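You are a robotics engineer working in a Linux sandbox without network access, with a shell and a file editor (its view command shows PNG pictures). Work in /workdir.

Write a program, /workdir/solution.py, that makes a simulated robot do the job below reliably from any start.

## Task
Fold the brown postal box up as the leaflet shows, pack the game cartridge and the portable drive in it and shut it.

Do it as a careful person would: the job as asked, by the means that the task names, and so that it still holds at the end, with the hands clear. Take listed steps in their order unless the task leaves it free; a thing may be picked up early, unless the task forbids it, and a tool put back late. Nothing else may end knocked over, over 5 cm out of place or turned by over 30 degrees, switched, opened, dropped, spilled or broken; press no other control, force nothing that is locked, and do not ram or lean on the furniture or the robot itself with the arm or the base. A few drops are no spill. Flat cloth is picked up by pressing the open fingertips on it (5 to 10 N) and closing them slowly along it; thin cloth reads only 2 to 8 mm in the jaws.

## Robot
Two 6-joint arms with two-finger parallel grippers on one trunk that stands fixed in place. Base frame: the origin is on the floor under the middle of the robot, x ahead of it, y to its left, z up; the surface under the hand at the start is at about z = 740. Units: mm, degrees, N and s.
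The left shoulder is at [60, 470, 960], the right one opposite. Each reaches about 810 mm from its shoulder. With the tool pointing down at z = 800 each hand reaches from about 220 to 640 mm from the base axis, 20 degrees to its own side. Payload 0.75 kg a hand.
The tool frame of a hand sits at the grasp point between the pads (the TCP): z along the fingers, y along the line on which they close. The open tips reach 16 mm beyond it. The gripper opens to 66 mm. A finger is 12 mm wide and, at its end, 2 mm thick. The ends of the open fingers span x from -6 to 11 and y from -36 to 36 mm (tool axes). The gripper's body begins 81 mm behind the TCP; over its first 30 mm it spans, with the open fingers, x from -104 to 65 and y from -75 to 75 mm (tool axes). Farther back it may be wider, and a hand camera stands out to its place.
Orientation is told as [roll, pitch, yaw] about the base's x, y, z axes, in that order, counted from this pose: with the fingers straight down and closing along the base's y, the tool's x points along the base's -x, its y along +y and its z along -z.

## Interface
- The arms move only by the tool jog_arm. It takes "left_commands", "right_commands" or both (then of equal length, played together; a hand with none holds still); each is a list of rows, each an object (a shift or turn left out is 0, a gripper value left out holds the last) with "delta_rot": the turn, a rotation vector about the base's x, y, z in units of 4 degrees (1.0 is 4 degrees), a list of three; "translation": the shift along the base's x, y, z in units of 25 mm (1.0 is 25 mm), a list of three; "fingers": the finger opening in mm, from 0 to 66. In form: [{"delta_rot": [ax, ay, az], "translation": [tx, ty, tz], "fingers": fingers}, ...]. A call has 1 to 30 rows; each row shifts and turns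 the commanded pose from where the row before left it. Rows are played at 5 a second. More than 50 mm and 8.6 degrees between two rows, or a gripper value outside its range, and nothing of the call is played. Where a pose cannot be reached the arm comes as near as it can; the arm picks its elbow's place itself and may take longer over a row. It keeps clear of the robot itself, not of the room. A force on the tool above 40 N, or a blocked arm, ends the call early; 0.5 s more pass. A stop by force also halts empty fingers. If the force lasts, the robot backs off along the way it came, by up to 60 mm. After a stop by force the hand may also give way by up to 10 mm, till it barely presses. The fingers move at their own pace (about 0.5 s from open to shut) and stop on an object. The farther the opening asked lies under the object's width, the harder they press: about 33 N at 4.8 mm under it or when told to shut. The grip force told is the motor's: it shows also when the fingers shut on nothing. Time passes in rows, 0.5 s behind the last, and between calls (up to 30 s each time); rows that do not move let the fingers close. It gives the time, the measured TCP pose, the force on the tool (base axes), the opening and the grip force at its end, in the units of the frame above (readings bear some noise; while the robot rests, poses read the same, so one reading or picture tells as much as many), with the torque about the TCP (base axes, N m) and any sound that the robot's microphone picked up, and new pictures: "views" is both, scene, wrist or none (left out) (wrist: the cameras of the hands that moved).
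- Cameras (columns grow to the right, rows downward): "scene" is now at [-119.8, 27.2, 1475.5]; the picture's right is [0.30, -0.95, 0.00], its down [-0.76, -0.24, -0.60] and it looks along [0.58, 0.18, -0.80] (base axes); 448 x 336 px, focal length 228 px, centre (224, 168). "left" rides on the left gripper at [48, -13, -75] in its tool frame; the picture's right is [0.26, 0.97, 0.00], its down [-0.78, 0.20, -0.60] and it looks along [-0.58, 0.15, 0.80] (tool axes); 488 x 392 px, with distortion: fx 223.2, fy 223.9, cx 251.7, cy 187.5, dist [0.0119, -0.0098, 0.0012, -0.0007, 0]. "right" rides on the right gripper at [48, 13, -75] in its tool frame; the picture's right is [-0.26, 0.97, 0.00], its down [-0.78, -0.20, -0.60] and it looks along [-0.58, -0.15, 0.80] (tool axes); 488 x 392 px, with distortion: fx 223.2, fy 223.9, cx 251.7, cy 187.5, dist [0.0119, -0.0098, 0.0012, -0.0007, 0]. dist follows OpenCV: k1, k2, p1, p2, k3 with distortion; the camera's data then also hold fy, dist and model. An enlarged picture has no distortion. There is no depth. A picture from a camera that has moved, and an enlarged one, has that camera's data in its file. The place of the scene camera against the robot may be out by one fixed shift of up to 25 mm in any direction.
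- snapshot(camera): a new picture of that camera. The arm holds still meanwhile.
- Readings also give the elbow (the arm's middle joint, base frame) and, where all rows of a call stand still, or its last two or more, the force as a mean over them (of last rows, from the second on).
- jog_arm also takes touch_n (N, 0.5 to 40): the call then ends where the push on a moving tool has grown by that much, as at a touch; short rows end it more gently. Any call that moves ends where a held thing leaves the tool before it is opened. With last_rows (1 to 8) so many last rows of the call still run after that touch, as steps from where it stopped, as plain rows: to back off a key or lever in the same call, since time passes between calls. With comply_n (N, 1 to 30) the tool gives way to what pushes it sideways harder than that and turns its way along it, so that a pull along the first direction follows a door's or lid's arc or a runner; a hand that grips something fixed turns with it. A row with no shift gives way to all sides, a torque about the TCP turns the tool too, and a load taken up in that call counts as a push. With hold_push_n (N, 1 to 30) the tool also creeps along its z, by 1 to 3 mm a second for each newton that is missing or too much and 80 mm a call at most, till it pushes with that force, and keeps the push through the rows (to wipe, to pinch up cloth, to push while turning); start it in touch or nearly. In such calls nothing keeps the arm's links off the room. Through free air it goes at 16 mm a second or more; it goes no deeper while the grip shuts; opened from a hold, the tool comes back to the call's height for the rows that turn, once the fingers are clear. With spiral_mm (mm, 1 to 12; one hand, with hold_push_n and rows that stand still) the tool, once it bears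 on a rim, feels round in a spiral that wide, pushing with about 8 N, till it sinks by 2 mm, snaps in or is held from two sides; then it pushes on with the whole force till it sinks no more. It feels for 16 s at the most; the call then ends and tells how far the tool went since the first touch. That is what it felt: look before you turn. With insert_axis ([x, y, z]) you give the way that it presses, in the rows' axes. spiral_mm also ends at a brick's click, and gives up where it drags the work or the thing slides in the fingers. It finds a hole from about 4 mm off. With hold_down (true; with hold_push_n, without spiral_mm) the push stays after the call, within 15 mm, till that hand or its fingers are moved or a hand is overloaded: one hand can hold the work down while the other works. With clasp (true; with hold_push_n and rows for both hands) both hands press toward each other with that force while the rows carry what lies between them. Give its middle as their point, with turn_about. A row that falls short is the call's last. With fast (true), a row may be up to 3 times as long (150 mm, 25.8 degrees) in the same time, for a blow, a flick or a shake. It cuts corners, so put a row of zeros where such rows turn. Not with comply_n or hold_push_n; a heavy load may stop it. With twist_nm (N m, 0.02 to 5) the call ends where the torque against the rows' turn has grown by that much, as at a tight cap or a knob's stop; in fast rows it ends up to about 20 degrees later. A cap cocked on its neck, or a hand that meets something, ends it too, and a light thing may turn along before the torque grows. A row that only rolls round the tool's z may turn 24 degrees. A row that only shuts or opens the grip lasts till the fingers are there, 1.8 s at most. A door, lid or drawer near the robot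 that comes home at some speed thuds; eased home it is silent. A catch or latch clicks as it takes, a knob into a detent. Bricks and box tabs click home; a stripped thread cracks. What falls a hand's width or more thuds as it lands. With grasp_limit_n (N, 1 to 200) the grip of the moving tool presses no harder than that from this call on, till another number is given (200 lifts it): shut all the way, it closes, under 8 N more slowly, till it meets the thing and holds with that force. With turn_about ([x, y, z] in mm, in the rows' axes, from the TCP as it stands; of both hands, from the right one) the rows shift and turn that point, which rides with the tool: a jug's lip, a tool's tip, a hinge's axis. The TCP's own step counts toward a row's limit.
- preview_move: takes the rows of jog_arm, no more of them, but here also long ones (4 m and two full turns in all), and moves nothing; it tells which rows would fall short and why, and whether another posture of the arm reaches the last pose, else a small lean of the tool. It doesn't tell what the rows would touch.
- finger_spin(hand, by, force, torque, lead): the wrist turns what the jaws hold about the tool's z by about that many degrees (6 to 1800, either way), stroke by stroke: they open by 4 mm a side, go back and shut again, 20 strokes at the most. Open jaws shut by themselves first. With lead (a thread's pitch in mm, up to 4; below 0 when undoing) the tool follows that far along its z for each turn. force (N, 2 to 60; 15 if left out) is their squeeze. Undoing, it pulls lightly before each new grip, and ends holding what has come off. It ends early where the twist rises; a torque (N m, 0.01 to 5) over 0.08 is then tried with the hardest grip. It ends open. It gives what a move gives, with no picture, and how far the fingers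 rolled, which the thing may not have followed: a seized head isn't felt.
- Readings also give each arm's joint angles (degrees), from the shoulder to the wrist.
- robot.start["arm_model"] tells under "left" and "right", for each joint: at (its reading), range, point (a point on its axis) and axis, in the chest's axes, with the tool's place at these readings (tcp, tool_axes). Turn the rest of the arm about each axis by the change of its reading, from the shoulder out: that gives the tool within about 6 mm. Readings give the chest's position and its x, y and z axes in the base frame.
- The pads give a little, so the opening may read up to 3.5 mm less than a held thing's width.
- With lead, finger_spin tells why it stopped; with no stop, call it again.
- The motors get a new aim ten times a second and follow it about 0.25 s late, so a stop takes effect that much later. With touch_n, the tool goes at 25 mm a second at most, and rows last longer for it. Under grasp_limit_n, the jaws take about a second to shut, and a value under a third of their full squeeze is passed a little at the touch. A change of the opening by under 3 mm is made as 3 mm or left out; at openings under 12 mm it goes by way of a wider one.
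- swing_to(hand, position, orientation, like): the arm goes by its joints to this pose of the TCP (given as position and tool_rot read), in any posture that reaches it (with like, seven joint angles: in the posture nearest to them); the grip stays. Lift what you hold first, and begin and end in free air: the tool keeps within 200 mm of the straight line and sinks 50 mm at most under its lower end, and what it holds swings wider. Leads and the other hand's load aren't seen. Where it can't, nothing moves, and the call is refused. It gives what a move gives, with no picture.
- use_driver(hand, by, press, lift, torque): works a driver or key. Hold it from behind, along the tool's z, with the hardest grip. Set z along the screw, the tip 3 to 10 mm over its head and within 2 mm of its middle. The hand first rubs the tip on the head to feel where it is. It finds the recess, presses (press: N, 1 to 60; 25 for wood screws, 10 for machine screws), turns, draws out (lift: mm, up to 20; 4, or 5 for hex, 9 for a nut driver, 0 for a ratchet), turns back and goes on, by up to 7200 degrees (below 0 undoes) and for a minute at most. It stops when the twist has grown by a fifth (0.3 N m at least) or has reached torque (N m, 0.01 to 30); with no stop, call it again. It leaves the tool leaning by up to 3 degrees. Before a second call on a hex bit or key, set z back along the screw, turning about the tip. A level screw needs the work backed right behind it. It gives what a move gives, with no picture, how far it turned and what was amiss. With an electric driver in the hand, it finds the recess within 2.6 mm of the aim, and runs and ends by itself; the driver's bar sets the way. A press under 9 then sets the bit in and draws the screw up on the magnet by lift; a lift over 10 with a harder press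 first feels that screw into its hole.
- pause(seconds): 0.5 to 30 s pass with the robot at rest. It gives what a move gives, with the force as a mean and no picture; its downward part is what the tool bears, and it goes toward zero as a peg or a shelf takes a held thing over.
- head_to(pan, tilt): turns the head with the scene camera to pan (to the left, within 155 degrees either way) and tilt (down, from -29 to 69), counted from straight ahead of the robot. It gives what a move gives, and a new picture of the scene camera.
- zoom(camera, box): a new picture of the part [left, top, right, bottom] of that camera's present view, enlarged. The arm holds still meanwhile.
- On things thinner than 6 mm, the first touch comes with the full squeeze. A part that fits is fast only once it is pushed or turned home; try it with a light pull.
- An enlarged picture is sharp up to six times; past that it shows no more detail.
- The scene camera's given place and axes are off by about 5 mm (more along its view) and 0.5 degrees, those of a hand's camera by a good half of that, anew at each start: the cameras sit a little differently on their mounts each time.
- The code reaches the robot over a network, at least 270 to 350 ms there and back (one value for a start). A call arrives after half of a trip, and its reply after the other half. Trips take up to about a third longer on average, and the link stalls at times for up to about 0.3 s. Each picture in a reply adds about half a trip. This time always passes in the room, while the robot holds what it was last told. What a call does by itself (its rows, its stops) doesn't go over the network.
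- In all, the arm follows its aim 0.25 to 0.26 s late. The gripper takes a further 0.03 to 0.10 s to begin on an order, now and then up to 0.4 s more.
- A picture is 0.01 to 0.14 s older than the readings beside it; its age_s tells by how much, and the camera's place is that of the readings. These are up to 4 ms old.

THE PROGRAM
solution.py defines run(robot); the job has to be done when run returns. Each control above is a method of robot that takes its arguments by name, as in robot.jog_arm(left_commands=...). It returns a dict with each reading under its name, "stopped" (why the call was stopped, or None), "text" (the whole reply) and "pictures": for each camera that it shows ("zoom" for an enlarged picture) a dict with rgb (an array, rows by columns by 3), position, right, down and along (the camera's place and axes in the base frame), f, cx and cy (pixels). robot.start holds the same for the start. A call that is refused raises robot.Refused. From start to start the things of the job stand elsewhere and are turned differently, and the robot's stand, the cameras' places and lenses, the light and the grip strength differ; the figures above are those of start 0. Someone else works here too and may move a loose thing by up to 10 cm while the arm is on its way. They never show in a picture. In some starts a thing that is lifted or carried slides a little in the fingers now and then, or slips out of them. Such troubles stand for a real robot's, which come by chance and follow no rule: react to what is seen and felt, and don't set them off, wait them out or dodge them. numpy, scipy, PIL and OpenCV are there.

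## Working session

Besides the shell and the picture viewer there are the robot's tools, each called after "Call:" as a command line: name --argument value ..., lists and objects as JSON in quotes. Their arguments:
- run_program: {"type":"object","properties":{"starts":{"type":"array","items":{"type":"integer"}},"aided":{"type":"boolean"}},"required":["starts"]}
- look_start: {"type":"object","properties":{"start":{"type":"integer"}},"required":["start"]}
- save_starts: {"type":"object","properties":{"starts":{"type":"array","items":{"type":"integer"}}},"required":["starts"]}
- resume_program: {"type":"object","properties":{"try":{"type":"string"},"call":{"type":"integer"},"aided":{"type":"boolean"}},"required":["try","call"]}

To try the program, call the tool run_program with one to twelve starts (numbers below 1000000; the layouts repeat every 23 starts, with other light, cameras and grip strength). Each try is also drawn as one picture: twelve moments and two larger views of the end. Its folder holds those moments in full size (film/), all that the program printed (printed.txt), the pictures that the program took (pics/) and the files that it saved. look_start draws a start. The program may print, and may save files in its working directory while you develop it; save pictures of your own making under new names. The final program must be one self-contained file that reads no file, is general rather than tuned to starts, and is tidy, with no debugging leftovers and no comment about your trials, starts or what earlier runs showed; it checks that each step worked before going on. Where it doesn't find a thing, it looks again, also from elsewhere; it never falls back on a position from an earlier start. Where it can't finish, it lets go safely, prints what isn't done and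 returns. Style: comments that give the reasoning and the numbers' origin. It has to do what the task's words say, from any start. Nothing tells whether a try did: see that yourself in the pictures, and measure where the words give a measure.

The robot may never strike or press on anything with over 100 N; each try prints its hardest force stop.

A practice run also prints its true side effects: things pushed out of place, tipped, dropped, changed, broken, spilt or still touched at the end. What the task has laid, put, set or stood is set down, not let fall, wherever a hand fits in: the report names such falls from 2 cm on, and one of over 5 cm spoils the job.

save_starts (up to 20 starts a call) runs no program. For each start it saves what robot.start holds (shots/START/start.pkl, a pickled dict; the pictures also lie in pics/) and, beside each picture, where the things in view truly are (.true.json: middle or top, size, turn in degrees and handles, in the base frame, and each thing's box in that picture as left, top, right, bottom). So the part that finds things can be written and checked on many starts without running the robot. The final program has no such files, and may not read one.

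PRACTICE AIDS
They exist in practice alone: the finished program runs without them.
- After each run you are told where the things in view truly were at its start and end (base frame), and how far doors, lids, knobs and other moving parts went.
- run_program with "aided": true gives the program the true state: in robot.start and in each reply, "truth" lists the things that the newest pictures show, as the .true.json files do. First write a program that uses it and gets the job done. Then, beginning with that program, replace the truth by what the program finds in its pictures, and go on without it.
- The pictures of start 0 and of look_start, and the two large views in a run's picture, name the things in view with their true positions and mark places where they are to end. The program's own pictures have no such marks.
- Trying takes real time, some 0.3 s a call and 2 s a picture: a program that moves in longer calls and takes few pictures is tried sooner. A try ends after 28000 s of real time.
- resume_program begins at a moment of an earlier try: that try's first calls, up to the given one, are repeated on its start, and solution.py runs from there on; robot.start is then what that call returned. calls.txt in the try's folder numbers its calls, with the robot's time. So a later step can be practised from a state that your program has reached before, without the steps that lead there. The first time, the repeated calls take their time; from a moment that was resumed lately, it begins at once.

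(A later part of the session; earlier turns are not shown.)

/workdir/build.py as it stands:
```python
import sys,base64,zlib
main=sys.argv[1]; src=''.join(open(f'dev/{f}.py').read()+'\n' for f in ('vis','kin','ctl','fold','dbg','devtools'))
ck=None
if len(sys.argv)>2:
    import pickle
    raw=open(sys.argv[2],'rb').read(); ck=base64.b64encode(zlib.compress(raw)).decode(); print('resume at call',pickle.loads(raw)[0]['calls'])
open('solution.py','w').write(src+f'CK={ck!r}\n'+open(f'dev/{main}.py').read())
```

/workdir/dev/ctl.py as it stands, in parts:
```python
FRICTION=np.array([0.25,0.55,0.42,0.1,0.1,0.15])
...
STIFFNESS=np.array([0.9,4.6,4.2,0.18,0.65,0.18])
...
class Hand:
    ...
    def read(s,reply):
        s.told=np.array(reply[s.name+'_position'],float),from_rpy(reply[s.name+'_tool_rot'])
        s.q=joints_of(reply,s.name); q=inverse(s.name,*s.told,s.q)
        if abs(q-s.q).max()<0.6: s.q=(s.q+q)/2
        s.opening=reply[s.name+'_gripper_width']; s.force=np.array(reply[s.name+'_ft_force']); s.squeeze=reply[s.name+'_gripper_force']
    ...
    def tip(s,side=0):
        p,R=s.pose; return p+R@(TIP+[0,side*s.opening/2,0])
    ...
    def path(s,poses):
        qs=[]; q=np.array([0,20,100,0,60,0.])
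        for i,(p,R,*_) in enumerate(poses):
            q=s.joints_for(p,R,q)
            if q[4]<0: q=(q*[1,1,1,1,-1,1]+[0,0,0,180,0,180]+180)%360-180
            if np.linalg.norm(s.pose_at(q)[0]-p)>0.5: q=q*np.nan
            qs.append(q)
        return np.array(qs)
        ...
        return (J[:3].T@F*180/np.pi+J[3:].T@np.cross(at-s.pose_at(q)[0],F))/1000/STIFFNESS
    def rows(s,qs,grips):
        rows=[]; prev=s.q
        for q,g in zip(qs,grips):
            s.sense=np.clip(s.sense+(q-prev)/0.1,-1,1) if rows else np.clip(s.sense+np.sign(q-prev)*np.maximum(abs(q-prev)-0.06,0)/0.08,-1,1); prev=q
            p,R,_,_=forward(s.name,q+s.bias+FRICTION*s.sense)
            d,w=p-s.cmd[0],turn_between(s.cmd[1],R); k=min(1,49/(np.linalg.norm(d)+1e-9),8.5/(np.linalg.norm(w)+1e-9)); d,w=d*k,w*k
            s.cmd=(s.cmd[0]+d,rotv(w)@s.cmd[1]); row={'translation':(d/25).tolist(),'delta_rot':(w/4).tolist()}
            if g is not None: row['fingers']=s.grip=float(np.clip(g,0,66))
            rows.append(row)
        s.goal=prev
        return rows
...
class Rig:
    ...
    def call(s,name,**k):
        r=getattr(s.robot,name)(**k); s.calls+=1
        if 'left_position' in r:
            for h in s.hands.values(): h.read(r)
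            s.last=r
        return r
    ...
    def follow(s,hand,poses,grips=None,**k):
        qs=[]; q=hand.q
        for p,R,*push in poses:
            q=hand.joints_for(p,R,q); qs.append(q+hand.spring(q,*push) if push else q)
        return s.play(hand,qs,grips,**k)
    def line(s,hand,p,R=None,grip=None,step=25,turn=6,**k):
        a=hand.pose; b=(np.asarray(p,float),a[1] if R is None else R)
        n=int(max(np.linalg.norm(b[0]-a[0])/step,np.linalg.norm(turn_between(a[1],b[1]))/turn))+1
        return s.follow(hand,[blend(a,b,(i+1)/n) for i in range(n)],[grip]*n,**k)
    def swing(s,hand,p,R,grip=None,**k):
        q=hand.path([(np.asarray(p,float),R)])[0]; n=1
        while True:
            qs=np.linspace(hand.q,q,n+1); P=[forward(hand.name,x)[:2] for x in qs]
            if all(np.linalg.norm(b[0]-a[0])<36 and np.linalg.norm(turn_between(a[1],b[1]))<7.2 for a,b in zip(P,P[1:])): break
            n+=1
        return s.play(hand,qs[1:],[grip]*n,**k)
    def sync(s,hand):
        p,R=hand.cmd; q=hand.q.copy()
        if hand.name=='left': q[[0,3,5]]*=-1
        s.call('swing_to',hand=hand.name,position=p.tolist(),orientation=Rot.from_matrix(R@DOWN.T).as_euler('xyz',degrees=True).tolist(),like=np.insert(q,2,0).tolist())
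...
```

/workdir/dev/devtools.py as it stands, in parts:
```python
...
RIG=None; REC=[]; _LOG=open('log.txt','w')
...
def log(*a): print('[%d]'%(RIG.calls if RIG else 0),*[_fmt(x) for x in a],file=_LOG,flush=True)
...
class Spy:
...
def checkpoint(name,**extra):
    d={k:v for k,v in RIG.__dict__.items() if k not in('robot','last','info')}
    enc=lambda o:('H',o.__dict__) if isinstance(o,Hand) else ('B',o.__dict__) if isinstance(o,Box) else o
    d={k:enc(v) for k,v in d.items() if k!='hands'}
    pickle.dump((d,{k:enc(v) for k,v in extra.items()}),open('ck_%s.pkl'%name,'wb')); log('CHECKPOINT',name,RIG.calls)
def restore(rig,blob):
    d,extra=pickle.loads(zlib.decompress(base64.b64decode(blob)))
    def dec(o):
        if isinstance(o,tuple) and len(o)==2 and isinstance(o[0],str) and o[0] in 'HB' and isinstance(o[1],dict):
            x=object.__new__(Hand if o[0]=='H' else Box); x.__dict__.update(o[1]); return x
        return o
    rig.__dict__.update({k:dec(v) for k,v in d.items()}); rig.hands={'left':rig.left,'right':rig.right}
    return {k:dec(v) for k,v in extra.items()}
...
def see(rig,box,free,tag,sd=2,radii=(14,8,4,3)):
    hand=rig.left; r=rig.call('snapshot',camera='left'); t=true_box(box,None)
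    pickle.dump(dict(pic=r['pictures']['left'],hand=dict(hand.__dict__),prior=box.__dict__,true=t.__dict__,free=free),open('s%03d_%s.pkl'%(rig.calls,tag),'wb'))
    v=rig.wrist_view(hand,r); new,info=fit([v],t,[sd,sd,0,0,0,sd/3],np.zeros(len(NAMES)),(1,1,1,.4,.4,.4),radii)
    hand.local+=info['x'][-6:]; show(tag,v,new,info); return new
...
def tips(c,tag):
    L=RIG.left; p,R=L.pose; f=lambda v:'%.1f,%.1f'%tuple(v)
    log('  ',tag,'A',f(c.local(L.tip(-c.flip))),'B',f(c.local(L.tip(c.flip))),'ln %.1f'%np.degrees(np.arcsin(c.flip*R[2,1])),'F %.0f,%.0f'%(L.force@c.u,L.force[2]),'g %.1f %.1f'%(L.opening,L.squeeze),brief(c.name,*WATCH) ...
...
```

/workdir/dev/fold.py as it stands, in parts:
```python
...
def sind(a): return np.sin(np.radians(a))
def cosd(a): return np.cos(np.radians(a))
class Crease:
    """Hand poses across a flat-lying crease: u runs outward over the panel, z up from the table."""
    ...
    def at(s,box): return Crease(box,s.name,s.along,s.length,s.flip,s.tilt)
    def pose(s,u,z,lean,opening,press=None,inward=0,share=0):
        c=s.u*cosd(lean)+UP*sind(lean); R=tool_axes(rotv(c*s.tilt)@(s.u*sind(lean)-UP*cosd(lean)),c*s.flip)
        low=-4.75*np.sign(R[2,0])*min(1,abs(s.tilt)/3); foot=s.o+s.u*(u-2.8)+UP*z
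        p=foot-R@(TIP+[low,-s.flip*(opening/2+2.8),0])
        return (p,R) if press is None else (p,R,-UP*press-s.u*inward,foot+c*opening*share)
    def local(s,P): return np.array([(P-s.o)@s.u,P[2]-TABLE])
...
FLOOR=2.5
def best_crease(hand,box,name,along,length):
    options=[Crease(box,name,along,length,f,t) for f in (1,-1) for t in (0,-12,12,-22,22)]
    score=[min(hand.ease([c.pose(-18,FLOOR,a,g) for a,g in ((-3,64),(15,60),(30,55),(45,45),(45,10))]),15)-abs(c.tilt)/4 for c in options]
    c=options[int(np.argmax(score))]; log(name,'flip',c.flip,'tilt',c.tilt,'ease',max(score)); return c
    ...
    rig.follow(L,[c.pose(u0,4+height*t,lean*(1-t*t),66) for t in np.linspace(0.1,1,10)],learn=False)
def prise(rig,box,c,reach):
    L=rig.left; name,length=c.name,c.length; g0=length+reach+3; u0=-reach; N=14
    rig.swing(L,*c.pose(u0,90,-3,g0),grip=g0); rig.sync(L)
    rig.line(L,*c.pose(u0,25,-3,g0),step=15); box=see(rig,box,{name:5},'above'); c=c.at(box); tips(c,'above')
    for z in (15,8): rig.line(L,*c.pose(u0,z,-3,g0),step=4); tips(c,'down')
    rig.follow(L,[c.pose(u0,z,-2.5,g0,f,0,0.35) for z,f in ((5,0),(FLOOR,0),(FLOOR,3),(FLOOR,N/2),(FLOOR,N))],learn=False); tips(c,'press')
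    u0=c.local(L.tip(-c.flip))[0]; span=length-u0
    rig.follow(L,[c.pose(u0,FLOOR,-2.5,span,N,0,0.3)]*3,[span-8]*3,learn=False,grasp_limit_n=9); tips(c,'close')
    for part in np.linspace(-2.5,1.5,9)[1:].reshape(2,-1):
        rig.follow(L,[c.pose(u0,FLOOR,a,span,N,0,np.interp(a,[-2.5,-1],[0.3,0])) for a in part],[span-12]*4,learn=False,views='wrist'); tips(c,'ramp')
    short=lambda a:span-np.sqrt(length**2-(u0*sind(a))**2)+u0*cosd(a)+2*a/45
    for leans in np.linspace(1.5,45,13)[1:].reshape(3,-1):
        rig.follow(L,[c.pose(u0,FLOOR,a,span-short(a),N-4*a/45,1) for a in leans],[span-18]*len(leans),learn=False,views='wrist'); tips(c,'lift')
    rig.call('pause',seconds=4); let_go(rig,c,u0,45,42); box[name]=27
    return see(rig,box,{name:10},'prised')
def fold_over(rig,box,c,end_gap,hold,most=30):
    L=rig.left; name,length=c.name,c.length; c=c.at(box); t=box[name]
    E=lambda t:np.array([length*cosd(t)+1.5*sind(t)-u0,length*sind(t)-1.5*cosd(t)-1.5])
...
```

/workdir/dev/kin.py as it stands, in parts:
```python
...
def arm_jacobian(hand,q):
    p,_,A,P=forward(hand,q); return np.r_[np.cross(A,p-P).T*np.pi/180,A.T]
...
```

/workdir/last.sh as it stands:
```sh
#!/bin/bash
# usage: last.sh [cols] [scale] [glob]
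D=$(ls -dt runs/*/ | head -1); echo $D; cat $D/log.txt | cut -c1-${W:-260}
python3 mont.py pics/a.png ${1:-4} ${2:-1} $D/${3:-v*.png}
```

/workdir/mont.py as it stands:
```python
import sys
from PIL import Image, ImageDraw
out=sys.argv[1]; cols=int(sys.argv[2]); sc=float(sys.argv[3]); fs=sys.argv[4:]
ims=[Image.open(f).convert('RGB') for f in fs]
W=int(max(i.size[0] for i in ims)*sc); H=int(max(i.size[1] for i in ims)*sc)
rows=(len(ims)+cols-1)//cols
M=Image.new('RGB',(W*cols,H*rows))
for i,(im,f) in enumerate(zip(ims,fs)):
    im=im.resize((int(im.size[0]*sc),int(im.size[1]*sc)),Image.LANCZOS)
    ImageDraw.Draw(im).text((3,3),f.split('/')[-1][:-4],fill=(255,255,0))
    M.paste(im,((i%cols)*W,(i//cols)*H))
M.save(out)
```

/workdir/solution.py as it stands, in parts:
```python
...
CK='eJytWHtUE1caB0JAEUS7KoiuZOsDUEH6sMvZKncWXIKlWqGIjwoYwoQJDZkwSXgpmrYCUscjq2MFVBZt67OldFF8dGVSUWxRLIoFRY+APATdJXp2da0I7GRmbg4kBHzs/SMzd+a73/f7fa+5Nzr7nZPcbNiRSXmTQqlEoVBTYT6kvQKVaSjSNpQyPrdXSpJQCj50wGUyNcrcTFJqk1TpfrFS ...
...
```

View /workdir/pics/a.png

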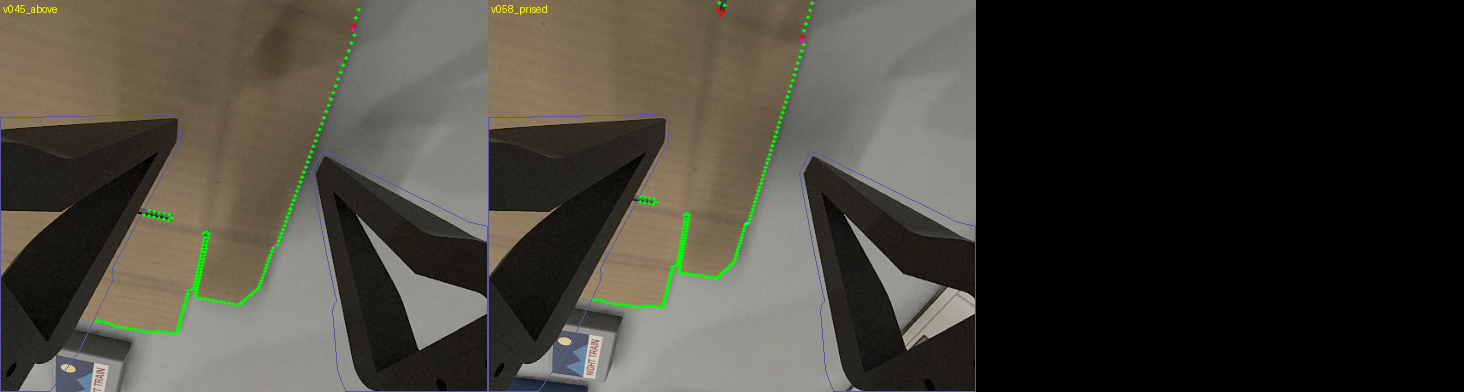

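```bash
cd /workdir && python3 - <<'E'
s=open('dev/ctl.py').read()
s=s.replace("    def rows(s,qs,grips):","""    def false_force(s,a,b):
        qa,qb=s.path([a,b]); J=arm_jacobian(s.name,qa)*np.r_[[180/np.pi/1000]*3,1,1,1][:,None]
        return -np.linalg.solve(J.T,FRICTION*STIFFNESS*np.sign(qb-qa))[:3]
    def rows(s,qs,grips):""")
open('dev/ctl.py','w').write(s)
s=open('dev/fold.py').read()
a=s.index("    u0=c.local(L.tip(-c.flip))[0]; span=length-u0"); b=s.index("    rig.call('pause',seconds=4)")
s=s[:a]+'''    u0=c.local(L.tip(-c.flip))[0]; span=length-u0
    rig.follow(L,[c.pose(u0,FLOOR,-2.5,span,N,0,0.3)]*3,[span-8]*3,learn=False,grasp_limit_n=8); tips(c,'close')
    short=lambda a:span-np.sqrt(length**2-(u0*sind(a))**2)+u0*cosd(a)+2*a/45
    leans=-2.5+47.5*np.linspace(0,1,31)[1:]**1.45
    ff=[L.false_force(c.pose(u0,FLOOR,a,span),c.pose(u0,FLOOR,a+1,span))[2] for a in leans]; log('ff',np.array(ff[::3]))
    load=np.interp(leans,[-2.5,-1],[0,1])*(np.clip(22-np.mean(ff),12,20)-N)+N
    rig.follow(L,[c.pose(u0,FLOOR,a,span-short(a),f,1,np.interp(a,[-2.5,-1],[0.3,0])) for a,f in zip(leans,load)],[span-18]*len(leans),learn=False,views='wrist'); tips(c,'lift')
'''+s[b:]
open('dev/fold.py','w').write(s)
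E
python3 build.py p1 runs/029_start20/ck_bside-.pkl
```

```text
resume at call 41
```

Call:
resume_program --try "029_start20" --call 41 --aided true

```text
start 20: the program ran to its end; ended at 127 s after 13 calls; force stops 0; side effects: none; picture: runs/031_start20/film.png
truly, at the start (base frame, mm): brown postal box middle [403.0, 299.0, 741.0], turned 0.0 degrees; game cartridge middle [425.0, 71.0, 748.0], turned 82.0 degrees; brown postal box inside top [403.0, 301.0, 743.0], turned 0.0 degrees; portable drive middle [379.0, -37.0, 748.0], turned 175.0 degrees; video lead middle [310.0, -130.0, 743.0]; brown postal box inner wall middle [402.0, 156.0, 741.0], turned to 0.0 degrees (shut 90.0, open 0.0); brown postal box back wall middle [403.0, 387.0, 741.0], turned to -0.0 degrees (shut 90.0, open 0.0); brown postal box left front ear middle [292.0, 209.0, 741.0], turned to -0.0 degrees (shut 90.0, open 0.0); brown postal box lid middle [404.0, 470.0, 741.0], turned to -0.0 degrees (shut 90.0, open 0.0); brown postal box left back ear middle [293.0, 387.0, 741.0], turned to 0.0 degrees (shut 90.0, open 0.0); brown postal box left lid wing middle [304.0, 473.0, 741.0], turned to 0.0 degrees (shut 90.0, open 0.0); brown postal box wall top middle [402.0, 183.0, 741.0], turned to -0.0 degrees (shut 90.0, open 0.0); video plug middle [430.0, -102.0, 745.0], turned -90.0 degrees; brown postal box front wall middle [403.0, 211.0, 741.0], turned to -0.0 degrees (shut 90.0, open 0.0); brown postal box left side middle [292.0, 299.0, 741.0], turned to -0.0 degrees (shut 90.0, open 0.0); brown postal box lid flap middle [404.0, 549.0, 741.0], turned to 0.0 degrees (shut 90.0, open 0.0)
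truly, at the end (base frame, mm): brown postal box middle [415.0, 297.0, 741.0], turned 0.0 degrees; game cartridge middle [425.0, 71.0, 748.0], turned 82.0 degrees; brown postal box inside top [415.0, 299.0, 743.0], turned 0.0 degrees; portable drive middle [379.0, -37.0, 748.0], turned 175.0 degrees; brown postal box right side middle [526.0, 297.0, 742.0], turned to 0.1 degrees (shut 90.0, open 0.0); brown postal box right front ear middle [525.0, 207.0, 742.0], turned to 0.1 degrees (shut 90.0, open 0.0); brown postal box right back ear middle [526.0, 385.0, 742.0], turned to 0.1 degrees (shut 90.0, open 0.0); brown postal box front wall middle [415.0, 209.0, 742.0], turned to 0.1 degrees (shut 90.0, open 0.0); brown postal box back wall middle [415.0, 385.0, 742.0], turned to 0.0 degrees (shut 90.0, open 0.0); brown postal box wall top middle [415.0, 181.0, 742.0], turned to 0.0 degrees (shut 90.0, open 0.0); brown postal box inner wall middle [415.0, 155.0, 742.0], turned to 0.0 degrees (shut 90.0, open 0.0); brown postal box right lid wing middle [515.0, 471.0, 742.0], turned to 0.0 degrees (shut 90.0, open 0.0); brown postal box left side middle [326.0, 297.0, 765.0], turned to 82.9 degrees (shut 90.0, open 0.0); brown postal box lid middle [415.0, 468.0, 742.0], turned to -0.0 degrees (shut 90.0, open 0.0); brown postal box left front ear middle [325.0, 207.0, 765.0], turned to -1.1 degrees (shut 90.0, open 0.0); brown postal box left back ear middle [325.0, 385.0, 765.0], turned to -1.1 degrees (shut 90.0, open 0.0)
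truly, parts that move: brown postal box inner wall turns from 90 (shut) to 0 (open) degrees: 0 at the start, 0 to 0 on the way, 0 at the end; brown postal box back wall turns from 90 (shut) to 0 (open) degrees: -0 at the start, -0 to 0.1 on the way, 0 at the end; brown postal box left front ear turns from 90 (shut) to 0 (open) degrees: -0 at the start, -1.1 to -0 on the way, -1.1 at the end; brown postal box lid turns from 90 (shut) to 0 (open) degrees: -0 at the start, -0.1 to -0 on the way, -0 at the end; brown postal box left back ear turns from 90 (shut) to 0 (open) degrees: 0 at the start, -1.1 to 0 on the way, -1.1 at the end; brown postal box left lid wing turns from 90 (shut) to 0 (open) degrees: 0 at the start, 0 to 0 on the way, 0 at the end; brown postal box wall top turns from 90 (shut) to 0 (open) degrees: -0 at the start, -0 to -0 on the way, 0 at the end; brown postal box front wall turns from 90 (shut) to 0 (open) degrees: -0 at the start, -0 to 0.1 on the way, 0.1 at the end
```

```bash
cd /workdir && ./last.sh 3 1
```

```text
runs/031_start20/
[41] side+ flip 1 tilt 12 ease 9.69
[45] see above 168 0.98 [417.7 299.7] -1.7 | T (416,300,741,-2,t0) side-=83.1 
[45]    above A -17.3,25.6 B 48.5,22.0 ln -3.1 F 2,4 g 65.9 0.1 (416,300,741,-2,t0) side+=0.2 
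[46]    down A -14.3,15.4 B 51.5,11.6 ln -3.3 F -11,3 g 65.9 0.1 (416,300,741,-2,t0) side+=0.2 
[47]    down A -13.0,8.8 B 52.9,5.4 ln -2.9 F -4,3 g 65.9 0.0 (416,300,741,-2,t0) side+=0.2 
[48]    press A -13.2,2.7 B 52.4,0.2 ln -2.2 F 5,19 g 65.7 0.1 (416,300,741,-2,t0) side+=0.2 
[49]    close A -11.3,3.1 B 49.6,0.6 ln -2.3 F 5,19 g 61.0 5.8 (416,300,741,-2,t0) side+=0.2 
[49] ff [-5.1 -5.1 -5.2 -5.3 -5.4 -5.7 -6.  -6.4 -7.1  6.7]
[50]    lift A -17.0,3.5 B 11.8,29.9 ln 42.2 F 8,18 g 39.3 0.1 (415,297,741,0,t0) side+=0.1 
[52]    open A -18.1,4.2 B 28.6,49.3 ln 43.9 F -3,5 g 65.0 0.1 (414,297,741,0,t0) side+=0.1 
[54] see prised 172 0.98 [415.9 297.4] -0.1 | T (415,297,741,0,t0) side-=82.9 
[54] CHECKPOINT aside+ 54
```

```bash
cd /workdir && cat > dev/p1.py <<'E'
def run(robot):
    global RIG
    robot=Spy(robot); RIG=rig=Rig(robot)
    box=restore(rig,CK)['box']; L=rig.left; name='side+'; length=48.1; reach=12.5
    c=best_crease(L,box,name,0,48.1)
    g0=length+reach+3; u0=-reach; N=14
    rig.swing(L,*c.pose(u0,90,-3,g0),grip=g0); rig.sync(L)
    rig.line(L,*c.pose(u0,25,-3,g0),step=15); box=see(rig,box,{name:5},'above'); c=c.at(box)
    for z in (15,8): rig.line(L,*c.pose(u0,z,-3,g0),step=4)
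    rig.follow(L,[c.pose(u0,z,-2.5,g0,f,0,0.35) for z,f in ((5,0),(FLOOR,0),(FLOOR,3),(FLOOR,N/2),(FLOOR,N))],learn=False); tips(c,'press')
    u0=c.local(L.tip(-c.flip))[0]; span=length-u0
    rig.follow(L,[c.pose(u0,FLOOR,-2.5,span,N,0,0.3)]*3,[span-8]*3,learn=False,grasp_limit_n=8,views='wrist'); tips(c,'close')
    checkpoint('closed',box=box,u0=u0)
    short=lambda a:span-np.sqrt(length**2-(u0*sind(a))**2)+u0*cosd(a)+2*a/45
    for a in (-1.5,-0.5,1,2.5,4,6,8,10,12,14,17,20,24,28):
        rig.follow(L,[c.pose(u0,FLOOR,a,span-short(a),N,1,np.interp(a,[-2.5,-1],[0.3,0]))],[span-18],learn=False,views='wrist'); tips(c,'lift'); log('      along',(L.tip(-c.flip)-c.o)@c.a,(L.tip(c.flip)-c.o)@c.a)
        if L.opening<span-14: break
E
python3 build.py p1 runs/029_start20/ck_bside-.pkl
```

```text
resume at call 41
```

Call:
resume_program --try "029_start20" --call 41 --aided true

```text
start 20: the program ran to its end; ended at 118 s after 15 calls; force stops 0; side effects: parcel is still touched; picture: runs/032_start20/film.png
truly, at the start (base frame, mm): brown postal box middle [403.0, 299.0, 741.0], turned 0.0 degrees; game cartridge middle [425.0, 71.0, 748.0], turned 82.0 degrees; brown postal box inside top [403.0, 301.0, 743.0], turned 0.0 degrees; portable drive middle [379.0, -37.0, 748.0], turned 175.0 degrees; video lead middle [310.0, -130.0, 743.0]; brown postal box inner wall middle [402.0, 156.0, 741.0], turned to 0.0 degrees (shut 90.0, open 0.0); brown postal box back wall middle [403.0, 387.0, 741.0], turned to -0.0 degrees (shut 90.0, open 0.0); brown postal box left front ear middle [292.0, 209.0, 741.0], turned to -0.0 degrees (shut 90.0, open 0.0); brown postal box lid middle [404.0, 470.0, 741.0], turned to -0.0 degrees (shut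 90.0, open 0.0); brown postal box left back ear middle [293.0, 387.0, 741.0], turned to 0.0 degrees (shut 90.0, open 0.0); brown postal box left lid wing middle [304.0, 473.0, 741.0], turned to 0.0 degrees (shut 90.0, open 0.0); brown postal box wall top middle [402.0, 183.0, 741.0], turned to -0.0 degrees (shut 90.0, open 0.0); video plug middle [430.0, -102.0, 745.0], turned -90.0 degrees; brown postal box front wall middle [403.0, 211.0, 741.0], turned to -0.0 degrees (shut 90.0, open 0.0); brown postal box left side middle [292.0, 299.0, 741.0], turned to -0.0 degrees (shut 90.0, open 0.0); brown postal box lid flap middle [404.0, 549.0, 741.0], turned to 0.0 degrees (shut 90.0, open 0.0)
truly, at the end (base frame, mm): brown postal box middle [418.0, 299.0, 741.0], turned -1.0 degrees; game cartridge middle [425.0, 71.0, 748.0], turned 82.0 degrees; brown postal box inside top [418.0, 300.0, 743.0], turned -1.0 degrees; portable drive middle [379.0, -37.0, 748.0], turned 175.0 degrees; brown postal box right side middle [528.0, 297.0, 741.0], turned to 0.1 degrees (shut 90.0, open 0.0); brown postal box right front ear middle [526.0, 207.0, 742.0], turned to 0.1 degrees (shut 90.0, open 0.0); brown postal box right back ear middle [530.0, 384.0, 741.0], turned to 0.1 degrees (shut 90.0, open 0.0); brown postal box front wall middle [416.0, 210.0, 742.0], turned to 0.1 degrees (shut 90.0, open 0.0); brown postal box back wall middle [419.0, 387.0, 741.0], turned to 0.1 degrees (shut 90.0, open 0.0); brown postal box wall top middle [415.0, 183.0, 742.0], turned to 0.0 degrees (shut 90.0, open 0.0); brown postal box inner wall middle [415.0, 156.0, 742.0], turned to 0.0 degrees (shut 90.0, open 0.0); brown postal box right lid wing middle [521.0, 471.0, 742.0], turned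 to 0.0 degrees (shut 90.0, open 0.0); brown postal box left side middle [328.0, 300.0, 765.0], turned to 83.0 degrees (shut 90.0, open 0.0); brown postal box lid middle [421.0, 470.0, 742.0], turned to -0.1 degrees (shut 90.0, open 0.0); brown postal box left front ear middle [326.0, 210.0, 765.0], turned to -1.1 degrees (shut 90.0, open 0.0); brown postal box left back ear middle [329.0, 388.0, 765.0], turned to -1.1 degrees (shut 90.0, open 0.0)
truly, parts that move: brown postal box inner wall turns from 90 (shut) to 0 (open) degrees: 0 at the start, 0 to 0 on the way, 0 at the end; brown postal box back wall turns from 90 (shut) to 0 (open) degrees: -0 at the start, -0 to 0.1 on the way, 0.1 at the end; brown postal box left front ear turns from 90 (shut) to 0 (open) degrees: -0 at the start, -1.1 to -0 on the way, -1.1 at the end; brown postal box lid turns from 90 (shut) to 0 (open) degrees: -0 at the start, -0.1 to -0 on the way, -0.1 at the end; brown postal box left back ear turns from 90 (shut) to 0 (open) degrees: 0 at the start, -1.1 to 0 on the way, -1.1 at the end; brown postal box left lid wing turns from 90 (shut) to 0 (open) degrees: 0 at the start, 0 to 0 on the way, 0 at the end; brown postal box wall top turns from 90 (shut) to 0 (open) degrees: -0 at the start, -0 to -0 on the way, 0 at the end; brown postal box front wall turns from 90 (shut) to 0 (open) degrees: -0 at the start, -0 to 0.1 on the way, 0.1 at the end
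```

```bash
cd /workdir && ./last.sh 3 1
```

```text
runs/032_start20/
[41] side+ flip 1 tilt 12 ease 9.69
[45] see above 167 0.99 [417.6 299.8] -1.6 | T (416,300,741,-2,t0) side-=83.1 
[48]    press A -13.1,3.1 B 52.6,0.5 ln -2.2 F 6,18 g 65.7 0.1 (416,300,741,-2,t0) side+=0.2 
[49]    close A -11.7,3.1 B 49.2,0.6 ln -2.3 F 6,18 g 61.0 8.6 (418,299,741,-2,t0) side+=0.2 
[49] CHECKPOINT closed 49
[50]    lift A -11.7,3.1 B 49.1,1.1 ln -1.9 F 10,17 g 60.8 8.5 (418,299,741,-2,t0) side+=0.7 
[50]       along -3.64 -4.48
[51]    lift A -11.8,3.0 B 48.8,2.4 ln -0.6 F 9,18 g 60.6 7.7 (418,299,741,-2,t0) side+=2.4 
[51]       along -3.52 -4.38
[52]    lift A -11.9,3.1 B 48.7,4.0 ln 0.8 F 10,18 g 60.6 8.1 (418,299,741,-1,t0) side+=4.2 
[52]       along -3.44 -4.39
[53]    lift A -11.9,3.3 B 48.7,5.8 ln 2.3 F 9,18 g 60.6 7.6 (418,299,741,-1,t0) side+=6.1 
[53]       along -3.40 -4.35
[54]    lift A -11.8,3.3 B 48.4,7.5 ln 4.0 F 10,17 g 60.4 7.1 (418,299,741,-1,t0) side+=8.3 
[54]       along -3.62 -4.64
[55]    lift A -12.1,3.4 B 47.8,9.6 ln 5.9 F 11,17 g 60.2 7.6 (418,299,741,-1,t0) side+=10.6 
[55]       along -3.33 -4.40
[56]    lift A -12.2,3.2 B 31.7,8.5 ln 6.9 F -1,21 g 44.3 1.1 (418,299,741,-1,t0) side+=0.1 
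[56]       along -3.44 -5.02
```

```bash
cd /workdir && python3 - <<'E'
s=open('dev/fold.py').read()
a=s.index("def prise("); b=s.index("    rig.call('pause',seconds=4)")
s=s[:a]+'''def prise(rig,box,c,reach):
    L=rig.left; name,length=c.name,c.length; g0=length+reach+3; u0=-reach; N=14
    rig.swing(L,*c.pose(u0,90,-5,g0),grip=g0); rig.sync(L)
    rig.line(L,*c.pose(u0,27,-5,g0),step=15); box=see(rig,box,{name:5},'above'); c=c.at(box)
    for z in (17,10): rig.line(L,*c.pose(u0,z,-5,g0),step=4)
    rig.follow(L,[c.pose(u0,z,-5,g0,f,0,1) for z,f in ((7,0),(5,2),(5,6))],learn=False); tips(c,'table'); table=L.tip(c.flip)[2]
    rig.follow(L,[c.pose(u0,z,a,g0,f) for z,a,f in ((7,-3,0),(5,0,0),(FLOOR,0,2),(FLOOR,0,8))],learn=False); tips(c,'floor'); floor=L.tip(-c.flip)[2]
    level=-np.degrees((floor-table)/L.opening); log('level',level)
    rig.follow(L,[c.pose(u0,z,level,g0,f,0,0.35) for z,f in ((5,0),(FLOOR,0),(FLOOR,3),(FLOOR,N/2),(FLOOR,N))],learn=False); tips(c,'press')
    u0=c.local(L.tip(-c.flip))[0]; span=length-u0
    rig.follow(L,[c.pose(u0,FLOOR,level,span,N,0,0.3)]*3,[span-8]*3,learn=False,grasp_limit_n=8); tips(c,'close')
    short=lambda a:span-np.sqrt(length**2-(u0*sind(a))**2)+u0*cosd(a)+2*a/45
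    leans=level+(45-level)*np.linspace(0,1,25)[1:]**1.5
    ff=np.mean([L.false_force(c.pose(u0,FLOOR,a,span),c.pose(u0,FLOOR,a+1,span))[2] for a in leans[::4]])
    share=np.interp(leans,[level,level+1.5],[0.3,0]); load=np.interp(share,[0,0.3],[np.clip(22-ff,12,18),N])
    rig.follow(L,[c.pose(u0,FLOOR,a,span-short(a),f,1,k) for a,f,k in zip(leans,load,share)],[span-18]*len(leans),learn=False,views='wrist'); tips(c,'lift')
'''+s[b:]
open('dev/fold.py','w').write(s)
E
cat > dev/p1.py <<'E'
def run(robot):
    global RIG
    robot=Spy(robot); RIG=rig=Rig(robot)
    box=restore(rig,CK)['box']; L=rig.left
    for n in ('side+',):
        c=best_crease(L,box,n,0,48.1)
        for k in range(3):
            box=prise(rig,box,c,12.5)
            if box[n]>15: break
        checkpoint('a'+n,box=box)
        if box[n]>15: box=fold_over(rig,box,c,9,10); checkpoint('b'+n,box=box)
E
python3 build.py p1 runs/029_start20/ck_bside-.pkl
```

```text
resume at call 41
```

Call:
resume_program --try "029_start20" --call 41 --aided true

```text
start 20: the program ran to its end; ended at 188 s after 45 calls; force stops 0; side effects: none; picture: runs/033_start20/film.png
truly, at the start (base frame, mm): brown postal box middle [403.0, 299.0, 741.0], turned 0.0 degrees; game cartridge middle [425.0, 71.0, 748.0], turned 82.0 degrees; brown postal box inside top [403.0, 301.0, 743.0], turned 0.0 degrees; portable drive middle [379.0, -37.0, 748.0], turned 175.0 degrees; video lead middle [310.0, -130.0, 743.0]; brown postal box inner wall middle [402.0, 156.0, 741.0], turned to 0.0 degrees (shut 90.0, open 0.0); brown postal box back wall middle [403.0, 387.0, 741.0], turned to -0.0 degrees (shut 90.0, open 0.0); brown postal box left front ear middle [292.0, 209.0, 741.0],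 turned to -0.0 degrees (shut 90.0, open 0.0); brown postal box lid middle [404.0, 470.0, 741.0], turned to -0.0 degrees (shut 90.0, open 0.0); brown postal box left back ear middle [293.0, 387.0, 741.0], turned to 0.0 degrees (shut 90.0, open 0.0); brown postal box left lid wing middle [304.0, 473.0, 741.0], turned to 0.0 degrees (shut 90.0, open 0.0); brown postal box wall top middle [402.0, 183.0, 741.0], turned to -0.0 degrees (shut 90.0, open 0.0); video plug middle [430.0, -102.0, 745.0], turned -90.0 degrees; brown postal box front wall middle [403.0, 211.0, 741.0], turned to -0.0 degrees (shut 90.0, open 0.0); brown postal box left side middle [292.0, 299.0, 741.0], turned to -0.0 degrees (shut 90.0, open 0.0); brown postal box lid flap middle [404.0, 549.0, 741.0], turned to 0.0 degrees (shut 90.0, open 0.0)
truly, at the end (base frame, mm): brown postal box middle [412.0, 298.0, 741.0], turned 0.0 degrees; game cartridge middle [425.0, 71.0, 748.0], turned 82.0 degrees; brown postal box inside top [412.0, 299.0, 743.0], turned 0.0 degrees; portable drive middle [379.0, -37.0, 748.0], turned 175.0 degrees; brown postal box right side middle [522.0, 297.0, 742.0], turned to 0.8 degrees (shut 90.0, open 0.0); brown postal box right front ear middle [522.0, 207.0, 742.0], turned to 0.1 degrees (shut 90.0, open 0.0); brown postal box right back ear middle [523.0, 385.0, 742.0], turned to 0.1 degrees (shut 90.0, open 0.0); brown postal box front wall middle [411.0, 209.0, 742.0], turned to 0.1 degrees (shut 90.0, open 0.0); brown postal box back wall middle [412.0, 386.0, 742.0], turned to 0.0 degrees (shut 90.0, open 0.0); brown postal box wall top middle [411.0, 182.0, 742.0], turned to -0.0 degrees (shut 90.0, open 0.0); brown postal box inner wall middle [411.0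, 155.0, 742.0], turned to -0.0 degrees (shut 90.0, open 0.0); brown postal box right lid wing middle [512.0, 471.0, 742.0], turned to 0.0 degrees (shut 90.0, open 0.0); brown postal box left side middle [322.0, 298.0, 765.0], turned to 82.6 degrees (shut 90.0, open 0.0); brown postal box lid middle [413.0, 469.0, 742.0], turned to -0.0 degrees (shut 90.0, open 0.0); brown postal box left front ear middle [321.0, 208.0, 765.0], turned to -1.0 degrees (shut 90.0, open 0.0); brown postal box left back ear middle [322.0, 386.0, 765.0], turned to -1.0 degrees (shut 90.0, open 0.0)
truly, parts that move: brown postal box inner wall turns from 90 (shut) to 0 (open) degrees: 0 at the start, 0 to 0 on the way, -0 at the end; brown postal box back wall turns from 90 (shut) to 0 (open) degrees: -0 at the start, -0 to 0.1 on the way, 0 at the end; brown postal box left front ear turns from 90 (shut) to 0 (open) degrees: -0 at the start, -1.1 to -0 on the way, -1 at the end; brown postal box lid turns from 90 (shut) to 0 (open) degrees: -0 at the start, -0.1 to -0 on the way, -0 at the end; brown postal box left back ear turns from 90 (shut) to 0 (open) degrees: 0 at the start, -1.1 to 0 on the way, -1 at the end; brown postal box left lid wing turns from 90 (shut) to 0 (open) degrees: 0 at the start, 0 to 0.1 on the way, 0.1 at the end; brown postal box wall top turns from 90 (shut) to 0 (open) degrees: -0 at the start, -0 to -0 on the way, -0 at the end; brown postal box front wall turns from 90 (shut) to 0 (open) degrees: -0 at the start, -0 to 0.1 on the way, 0.1 at the end
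```

```bash
cd /workdir && ./last.sh 3 1
```

```text
runs/033_start20/
[41] side+ flip 1 tilt 12 ease 9.69
[45] see above 168 0.99 [417.4 300.1] -1.7 | T (416,300,741,-2,t0) side-=83.1 
[48]    table A -11.9,6.2 B 53.6,1.0 ln -4.6 F 9,12 g 65.7 0.1 (416,300,741,-2,t0) side+=0.2 
[49]    floor A -14.1,3.7 B 51.6,3.6 ln -0.0 F -6,14 g 65.7 0.1 (416,300,741,-2,t0) side+=0.2 
[49] level -2.35
[50]    press A -14.4,3.2 B 51.2,0.6 ln -2.3 F -0,20 g 65.7 0.1 (416,300,741,-2,t0) side+=0.2 
[51]    close A -12.1,3.5 B 49.7,1.3 ln -2.1 F 10,17 g 61.9 8.3 (416,300,741,-2,t0) side+=0.2 
[52]    lift A -16.9,3.9 B 13.1,31.6 ln 42.4 F 9,16 g 41.0 0.1 (416,297,741,0,t0) side+=0.1 
[54]    open A -19.1,4.5 B 27.4,49.8 ln 44.2 F -2,8 g 65.0 0.0 (414,298,741,-1,t0) side+=0.2 
[56] see prised 173 0.98 [415.  299.1] -0.9 | T (414,299,741,-1,t0) side-=82.9 
[60] see above 168 0.99 [414.8 298.2] -0.9 | T (414,299,741,-1,t0) side-=82.9 
[63]    table A -12.4,6.5 B 53.3,1.1 ln -4.8 F 1,11 g 65.9 0.1 (414,299,741,-1,t0) side+=0.2 
[64]    floor A -13.9,3.4 B 52.0,3.2 ln -0.2 F 7,14 g 65.9 0.0 (414,299,741,-1,t0) side+=0.2 
[64] level -2.04
[65]    press A -13.0,3.4 B 52.9,1.0 ln -2.1 F 7,18 g 65.9 0.1 (414,299,741,-1,t0) side+=0.2 
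[66]    close A -11.4,3.1 B 49.5,0.7 ln -2.3 F 2,18 g 61.0 5.3 (414,299,741,-1,t0) side+=0.2 
[67]    lift A -15.1,4.1 B 13.9,30.9 ln 42.6 F 8,16 g 39.7 0.0 (414,296,741,0,t0) side+=0.1 
[69]    open A -17.6,4.9 B 28.8,50.1 ln 44.2 F -6,5 g 64.8 0.0 (412,297,741,0,t0) side+=0.1 
[71] see prised 167 0.98 [412.5 297.9] -0.1 | T (412,297,741,0,t0) side-=82.7 
[75] see above 163 0.99 [412.5 296.7] -0.1 | T (412,297,741,0,t0) side-=82.7 
[78]    table A -13.0,7.6 B 52.2,1.7 ln -5.2 F -9,12 g 65.5 0.0 (412,297,741,0,t0) side+=0.1 
[79]    floor A -13.8,3.9 B 52.1,3.6 ln -0.3 F 3,13 g 65.9 0.1 (412,297,741,0,t0) side+=0.1 
[79] level -1.99
[80]    press A -13.5,3.6 B 52.1,1.3 ln -2.0 F -2,20 g 65.7 0.1 (412,297,741,0,t0) side+=0.1 
[81]    close A -12.9,3.7 B 48.6,1.5 ln -2.1 F -1,21 g 61.6 8.1 (412,297,741,0,t0) side+=0.1 
[82]    lift A -15.3,4.2 B 14.4,31.7 ln 42.5 F 8,17 g 40.7 0.0 (413,297,741,0,t0) side+=0.8 
[84]    open A -16.1,4.5 B 29.8,49.7 ln 44.5 F -2,2 g 64.4 0.1 (412,297,741,0,t0) side+=0.8 
[86] see prised 169 0.98 [412.5 298.2] -0.3 | T (412,298,741,0,t0) side-=82.6 
[86] CHECKPOINT aside+ 86
```

```bash
cd /workdir && cat >> dev/devtools.py <<'E'
def mini(rig,box,name,along,length,reach,flip,tilt,S,inward=1,N=14,level=-2.3):
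    L=rig.left; c=Crease(box,name,along,length,flip,tilt); g0=length+reach+3; u0=-reach
    rig.swing(L,*c.pose(u0,27,level,g0),grip=g0,grasp_limit_n=200); box=see(rig,box,{name:5},'above'); c=c.at(box)
    for z in (17,9): rig.line(L,*c.pose(u0,z,level,g0),step=4)
    rig.follow(L,[c.pose(u0,z,level,g0,f,0,0.35) for z,f in ((5,0),(FLOOR,0),(FLOOR,3),(FLOOR,N/2),(FLOOR,N))],learn=False)
    u0=c.local(L.tip(-c.flip))[0]; span=length-u0
    rig.follow(L,[c.pose(u0,FLOOR,level,span,N,0,0.3)]*3,[span-8]*3,learn=False,grasp_limit_n=S); gs=[L.opening]; b0=c.local(L.tip(c.flip))
    a0=level
    for a in (4,10,16,22):
        leans=np.linspace(a0,a,5)[1:]; a0=a
        rig.follow(L,[c.pose(u0,FLOOR,x,span-(x/17)**2,N,inward,np.interp(x,[level,level+1.5],[0.3,0])) for x in leans],[span-12]*4,learn=False); gs.append(L.opening)
        if L.opening<span-8: break
    log('MINI',name,'flip',flip,'tilt',tilt,'S',S,'in',inward,'B',b0,np.array(gs),'HELD' if L.opening>span-8 else 'lost')
    if L.opening>span-8:
        rig.follow(L,[c.pose(u0,FLOOR,x,span,N,inward) for x in np.linspace(a0,level,7)[1:]],learn=False); a0=level
    rig.follow(L,[c.pose(u0,z,x,L.opening) for z,x in ((6,a0),(15,a0*.7),(27,a0*.3),(35,0))],[None,None,66,66],learn=False,grasp_limit_n=200)
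    return box
E
cat > dev/p1.py <<'E'
def run(robot):
    global RIG
    robot=Spy(robot); RIG=rig=Rig(robot)
    box=restore(rig,CK)['box']; L=rig.left
    rig.swing(L,*Crease(box,'side+',0,48.1,1,12).pose(-12,90,0,64))
    for tilt,S,inw in ((12,5,1),(12,13,1),(12,8,5),(12,8,-3),(0,8,1),(-12,8,1),(0,5,1),(0,13,1),(22,8,1),(5,8,1)):
        box=mini(rig,box,'side+',0,48.1,12.5,1,tilt,S,inw)
E
python3 build.py p1 runs/029_start20/ck_bside-.pkl
```

```text
resume at call 41
```

Call:
resume_program --try "029_start20" --call 41 --aided true

```text
start 20: the program ran to its end; ended at 232 s after 90 calls; force stops 0; side effects: none; picture: runs/034_start20/film.png
truly, at the start (base frame, mm): brown postal box middle [403.0, 299.0, 741.0], turned 0.0 degrees; game cartridge middle [425.0, 71.0, 748.0], turned 82.0 degrees; brown postal box inside top [403.0, 301.0, 743.0], turned 0.0 degrees; portable drive middle [379.0, -37.0, 748.0], turned 175.0 degrees; video lead middle [310.0, -130.0, 743.0]; brown postal box inner wall middle [402.0, 156.0, 741.0], turned to 0.0 degrees (shut 90.0, open 0.0); brown postal box back wall middle [403.0, 387.0, 741.0], turned to -0.0 degrees (shut 90.0, open 0.0); brown postal box left front ear middle [292.0, 209.0, 741.0], turned to -0.0 degrees (shut 90.0, open 0.0); brown postal box lid middle [404.0, 470.0, 741.0], turned to -0.0 degrees (shut 90.0, open 0.0); brown postal box left back ear middle [293.0, 387.0, 741.0], turned to 0.0 degrees (shut 90.0, open 0.0); brown postal box left lid wing middle [304.0, 473.0, 741.0], turned to 0.0 degrees (shut 90.0, open 0.0); brown postal box wall top middle [402.0, 183.0, 741.0], turned to -0.0 degrees (shut 90.0, open 0.0); video plug middle [430.0, -102.0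, 745.0], turned -90.0 degrees; brown postal box front wall middle [403.0, 211.0, 741.0], turned to -0.0 degrees (shut 90.0, open 0.0); brown postal box left side middle [292.0, 299.0, 741.0], turned to -0.0 degrees (shut 90.0, open 0.0); brown postal box lid flap middle [404.0, 549.0, 741.0], turned to 0.0 degrees (shut 90.0, open 0.0)
truly, at the end (base frame, mm): brown postal box middle [389.0, 286.0, 741.0], turned 2.0 degrees; game cartridge middle [425.0, 71.0, 748.0], turned 82.0 degrees; brown postal box inside top [389.0, 288.0, 743.0], turned 2.0 degrees; portable drive middle [379.0, -37.0, 748.0], turned 175.0 degrees; brown postal box right side middle [499.0, 291.0, 744.0], turned to 6.4 degrees (shut 90.0, open 0.0); brown postal box right front ear middle [502.0, 201.0, 744.0], turned to 0.1 degrees (shut 90.0, open 0.0); brown postal box right back ear middle [496.0, 378.0, 744.0], turned to 0.3 degrees (shut 90.0, open 0.0); brown postal box front wall middle [392.0, 198.0, 742.0], turned to 0.1 degrees (shut 90.0, open 0.0); brown postal box back wall middle [385.0, 375.0, 742.0], turned to 0.0 degrees (shut 90.0, open 0.0); brown postal box wall top middle [393.0, 171.0, 742.0], turned to -0.0 degrees (shut 90.0, open 0.0); brown postal box inner wall middle [394.0, 144.0, 742.0], turned to -0.0 degrees (shut 90.0, open 0.0); brown postal box right lid wing middle [482.0, 464.0, 742.0], turned to 0.1 degrees (shut 90.0, open 0.0); brown postal box left side middle [299.0, 283.0, 765.0], turned to 82.2 degrees (shut 90.0, open 0.0); brown postal box lid middle [382.0, 458.0, 742.0], turned to -0.0 degrees (shut 90.0, open 0.0); brown postal box left front ear middle [302.0, 193.0, 765.0], turned to -1.0 degrees (shut 90.0, open 0.0); brown postal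 box left back ear middle [295.0, 371.0, 765.0], turned to -1.0 degrees (shut 90.0, open 0.0)
truly, parts that move: brown postal box inner wall turns from 90 (shut) to 0 (open) degrees: 0 at the start, 0 to 0 on the way, -0 at the end; brown postal box back wall turns from 90 (shut) to 0 (open) degrees: -0 at the start, -0 to 0.1 on the way, 0 at the end; brown postal box left front ear turns from 90 (shut) to 0 (open) degrees: -0 at the start, -1.1 to -0 on the way, -1 at the end; brown postal box lid turns from 90 (shut) to 0 (open) degrees: -0 at the start, -0.1 to -0 on the way, -0 at the end; brown postal box left back ear turns from 90 (shut) to 0 (open) degrees: 0 at the start, -1.1 to 0 on the way, -1 at the end; brown postal box left lid wing turns from 90 (shut) to 0 (open) degrees: 0 at the start, 0 to 0.1 on the way, 0.1 at the end; brown postal box wall top turns from 90 (shut) to 0 (open) degrees: -0 at the start, -0 to -0 on the way, -0 at the end; brown postal box front wall turns from 90 (shut) to 0 (open) degrees: -0 at the start, -0 to 0.3 on the way, 0.1 at the end
```

```bash
cd /workdir && ./last.sh 3 1 | grep -v see
```

```text
runs/034_start20/
[49] MINI side+ flip 1 tilt 12 S 5 in 1 B [52.7  0.7] [64.8 50.4] lost
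[57] MINI side+ flip 1 tilt 12 S 13 in 1 B [49.8  0.9] [61.2 48.8] lost
[67] MINI side+ flip 1 tilt 12 S 8 in 5 B [50.4  1.3] [60.  58.5 58.1 48.6] lost
[75] MINI side+ flip 1 tilt 12 S 8 in -3 B [49.3  1.2] [61.  52.2] lost
[85] MINI side+ flip 1 tilt 0 S 8 in 1 B [47.9  0.4] [60.2 59.9 59.5 48.6] lost
[94] MINI side+ flip 1 tilt -12 S 8 in 1 B [48.3  1.6] [63.3 62.9 51.1] lost
[103] MINI side+ flip 1 tilt 0 S 5 in 1 B [49.7  0. ] [63.6 62.1 50.7] lost
[111] MINI side+ flip 1 tilt 0 S 13 in 1 B [47.7  0.7] [60.2 52.2] lost
[120] MINI side+ flip 1 tilt 22 S 8 in 1 B [50.1  2.4] [61.  60.4 47.9] lost
[130] MINI side+ flip 1 tilt 5 S 8 in 1 B [47.2  0.7] [59.3 58.9 58.3 50.7] lost
```

```bash
cd /workdir && cat >> dev/devtools.py <<'E'
def closeup(P,half=36,tag=''):
    L=RIG.left; p,R=L.pose; d=(np.array(P,float)-p-R@L.mount[0])@(R@L.mount[1]); u,w=d[:2]/d[2]*223.5+(251.7,187.5)
    r=RIG.call('zoom',camera='left',box=[int(u-half),int(w-half*.8),int(u+half),int(w+half*.8)])
    im=r['pictures']['zoom']['rgb']; cv2.imwrite('z%03d_%s.png'%(RIG.calls,tag),(255*(np.array(im)/255)**0.6).astype(np.uint8)[:,:,::-1])
E
cat > dev/p1.py <<'E'
def run(robot):
    global RIG
    robot=Spy(robot); RIG=rig=Rig(robot)
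    ex=restore(rig,CK); box=ex['box']; u0=ex['u0']; L=rig.left; name='side+'; length=48.1; N=14
    c=Crease(box,name,0,48.1,1,12); span=length-u0
    short=lambda a:span-np.sqrt(length**2-(u0*sind(a))**2)+u0*cosd(a)+2*a/45
    closeup(L.tip(1),25,'0')
    for a in (-1,1,3,5,6,7,8,9,10,12,14):
        rig.follow(L,[c.pose(u0,FLOOR,a,span-short(a),N,1,np.interp(a,[-2.5,-1],[0.3,0]))],[span-18],learn=False); closeup(L.tip(1),25,str(a)); tips(c,'lift'); log(rig.last['left_ft_torque'])
        if L.opening<span-14: break
E
python3 build.py p1 runs/032_start20/ck_closed.pkl
```

```text
resume at call 49
```

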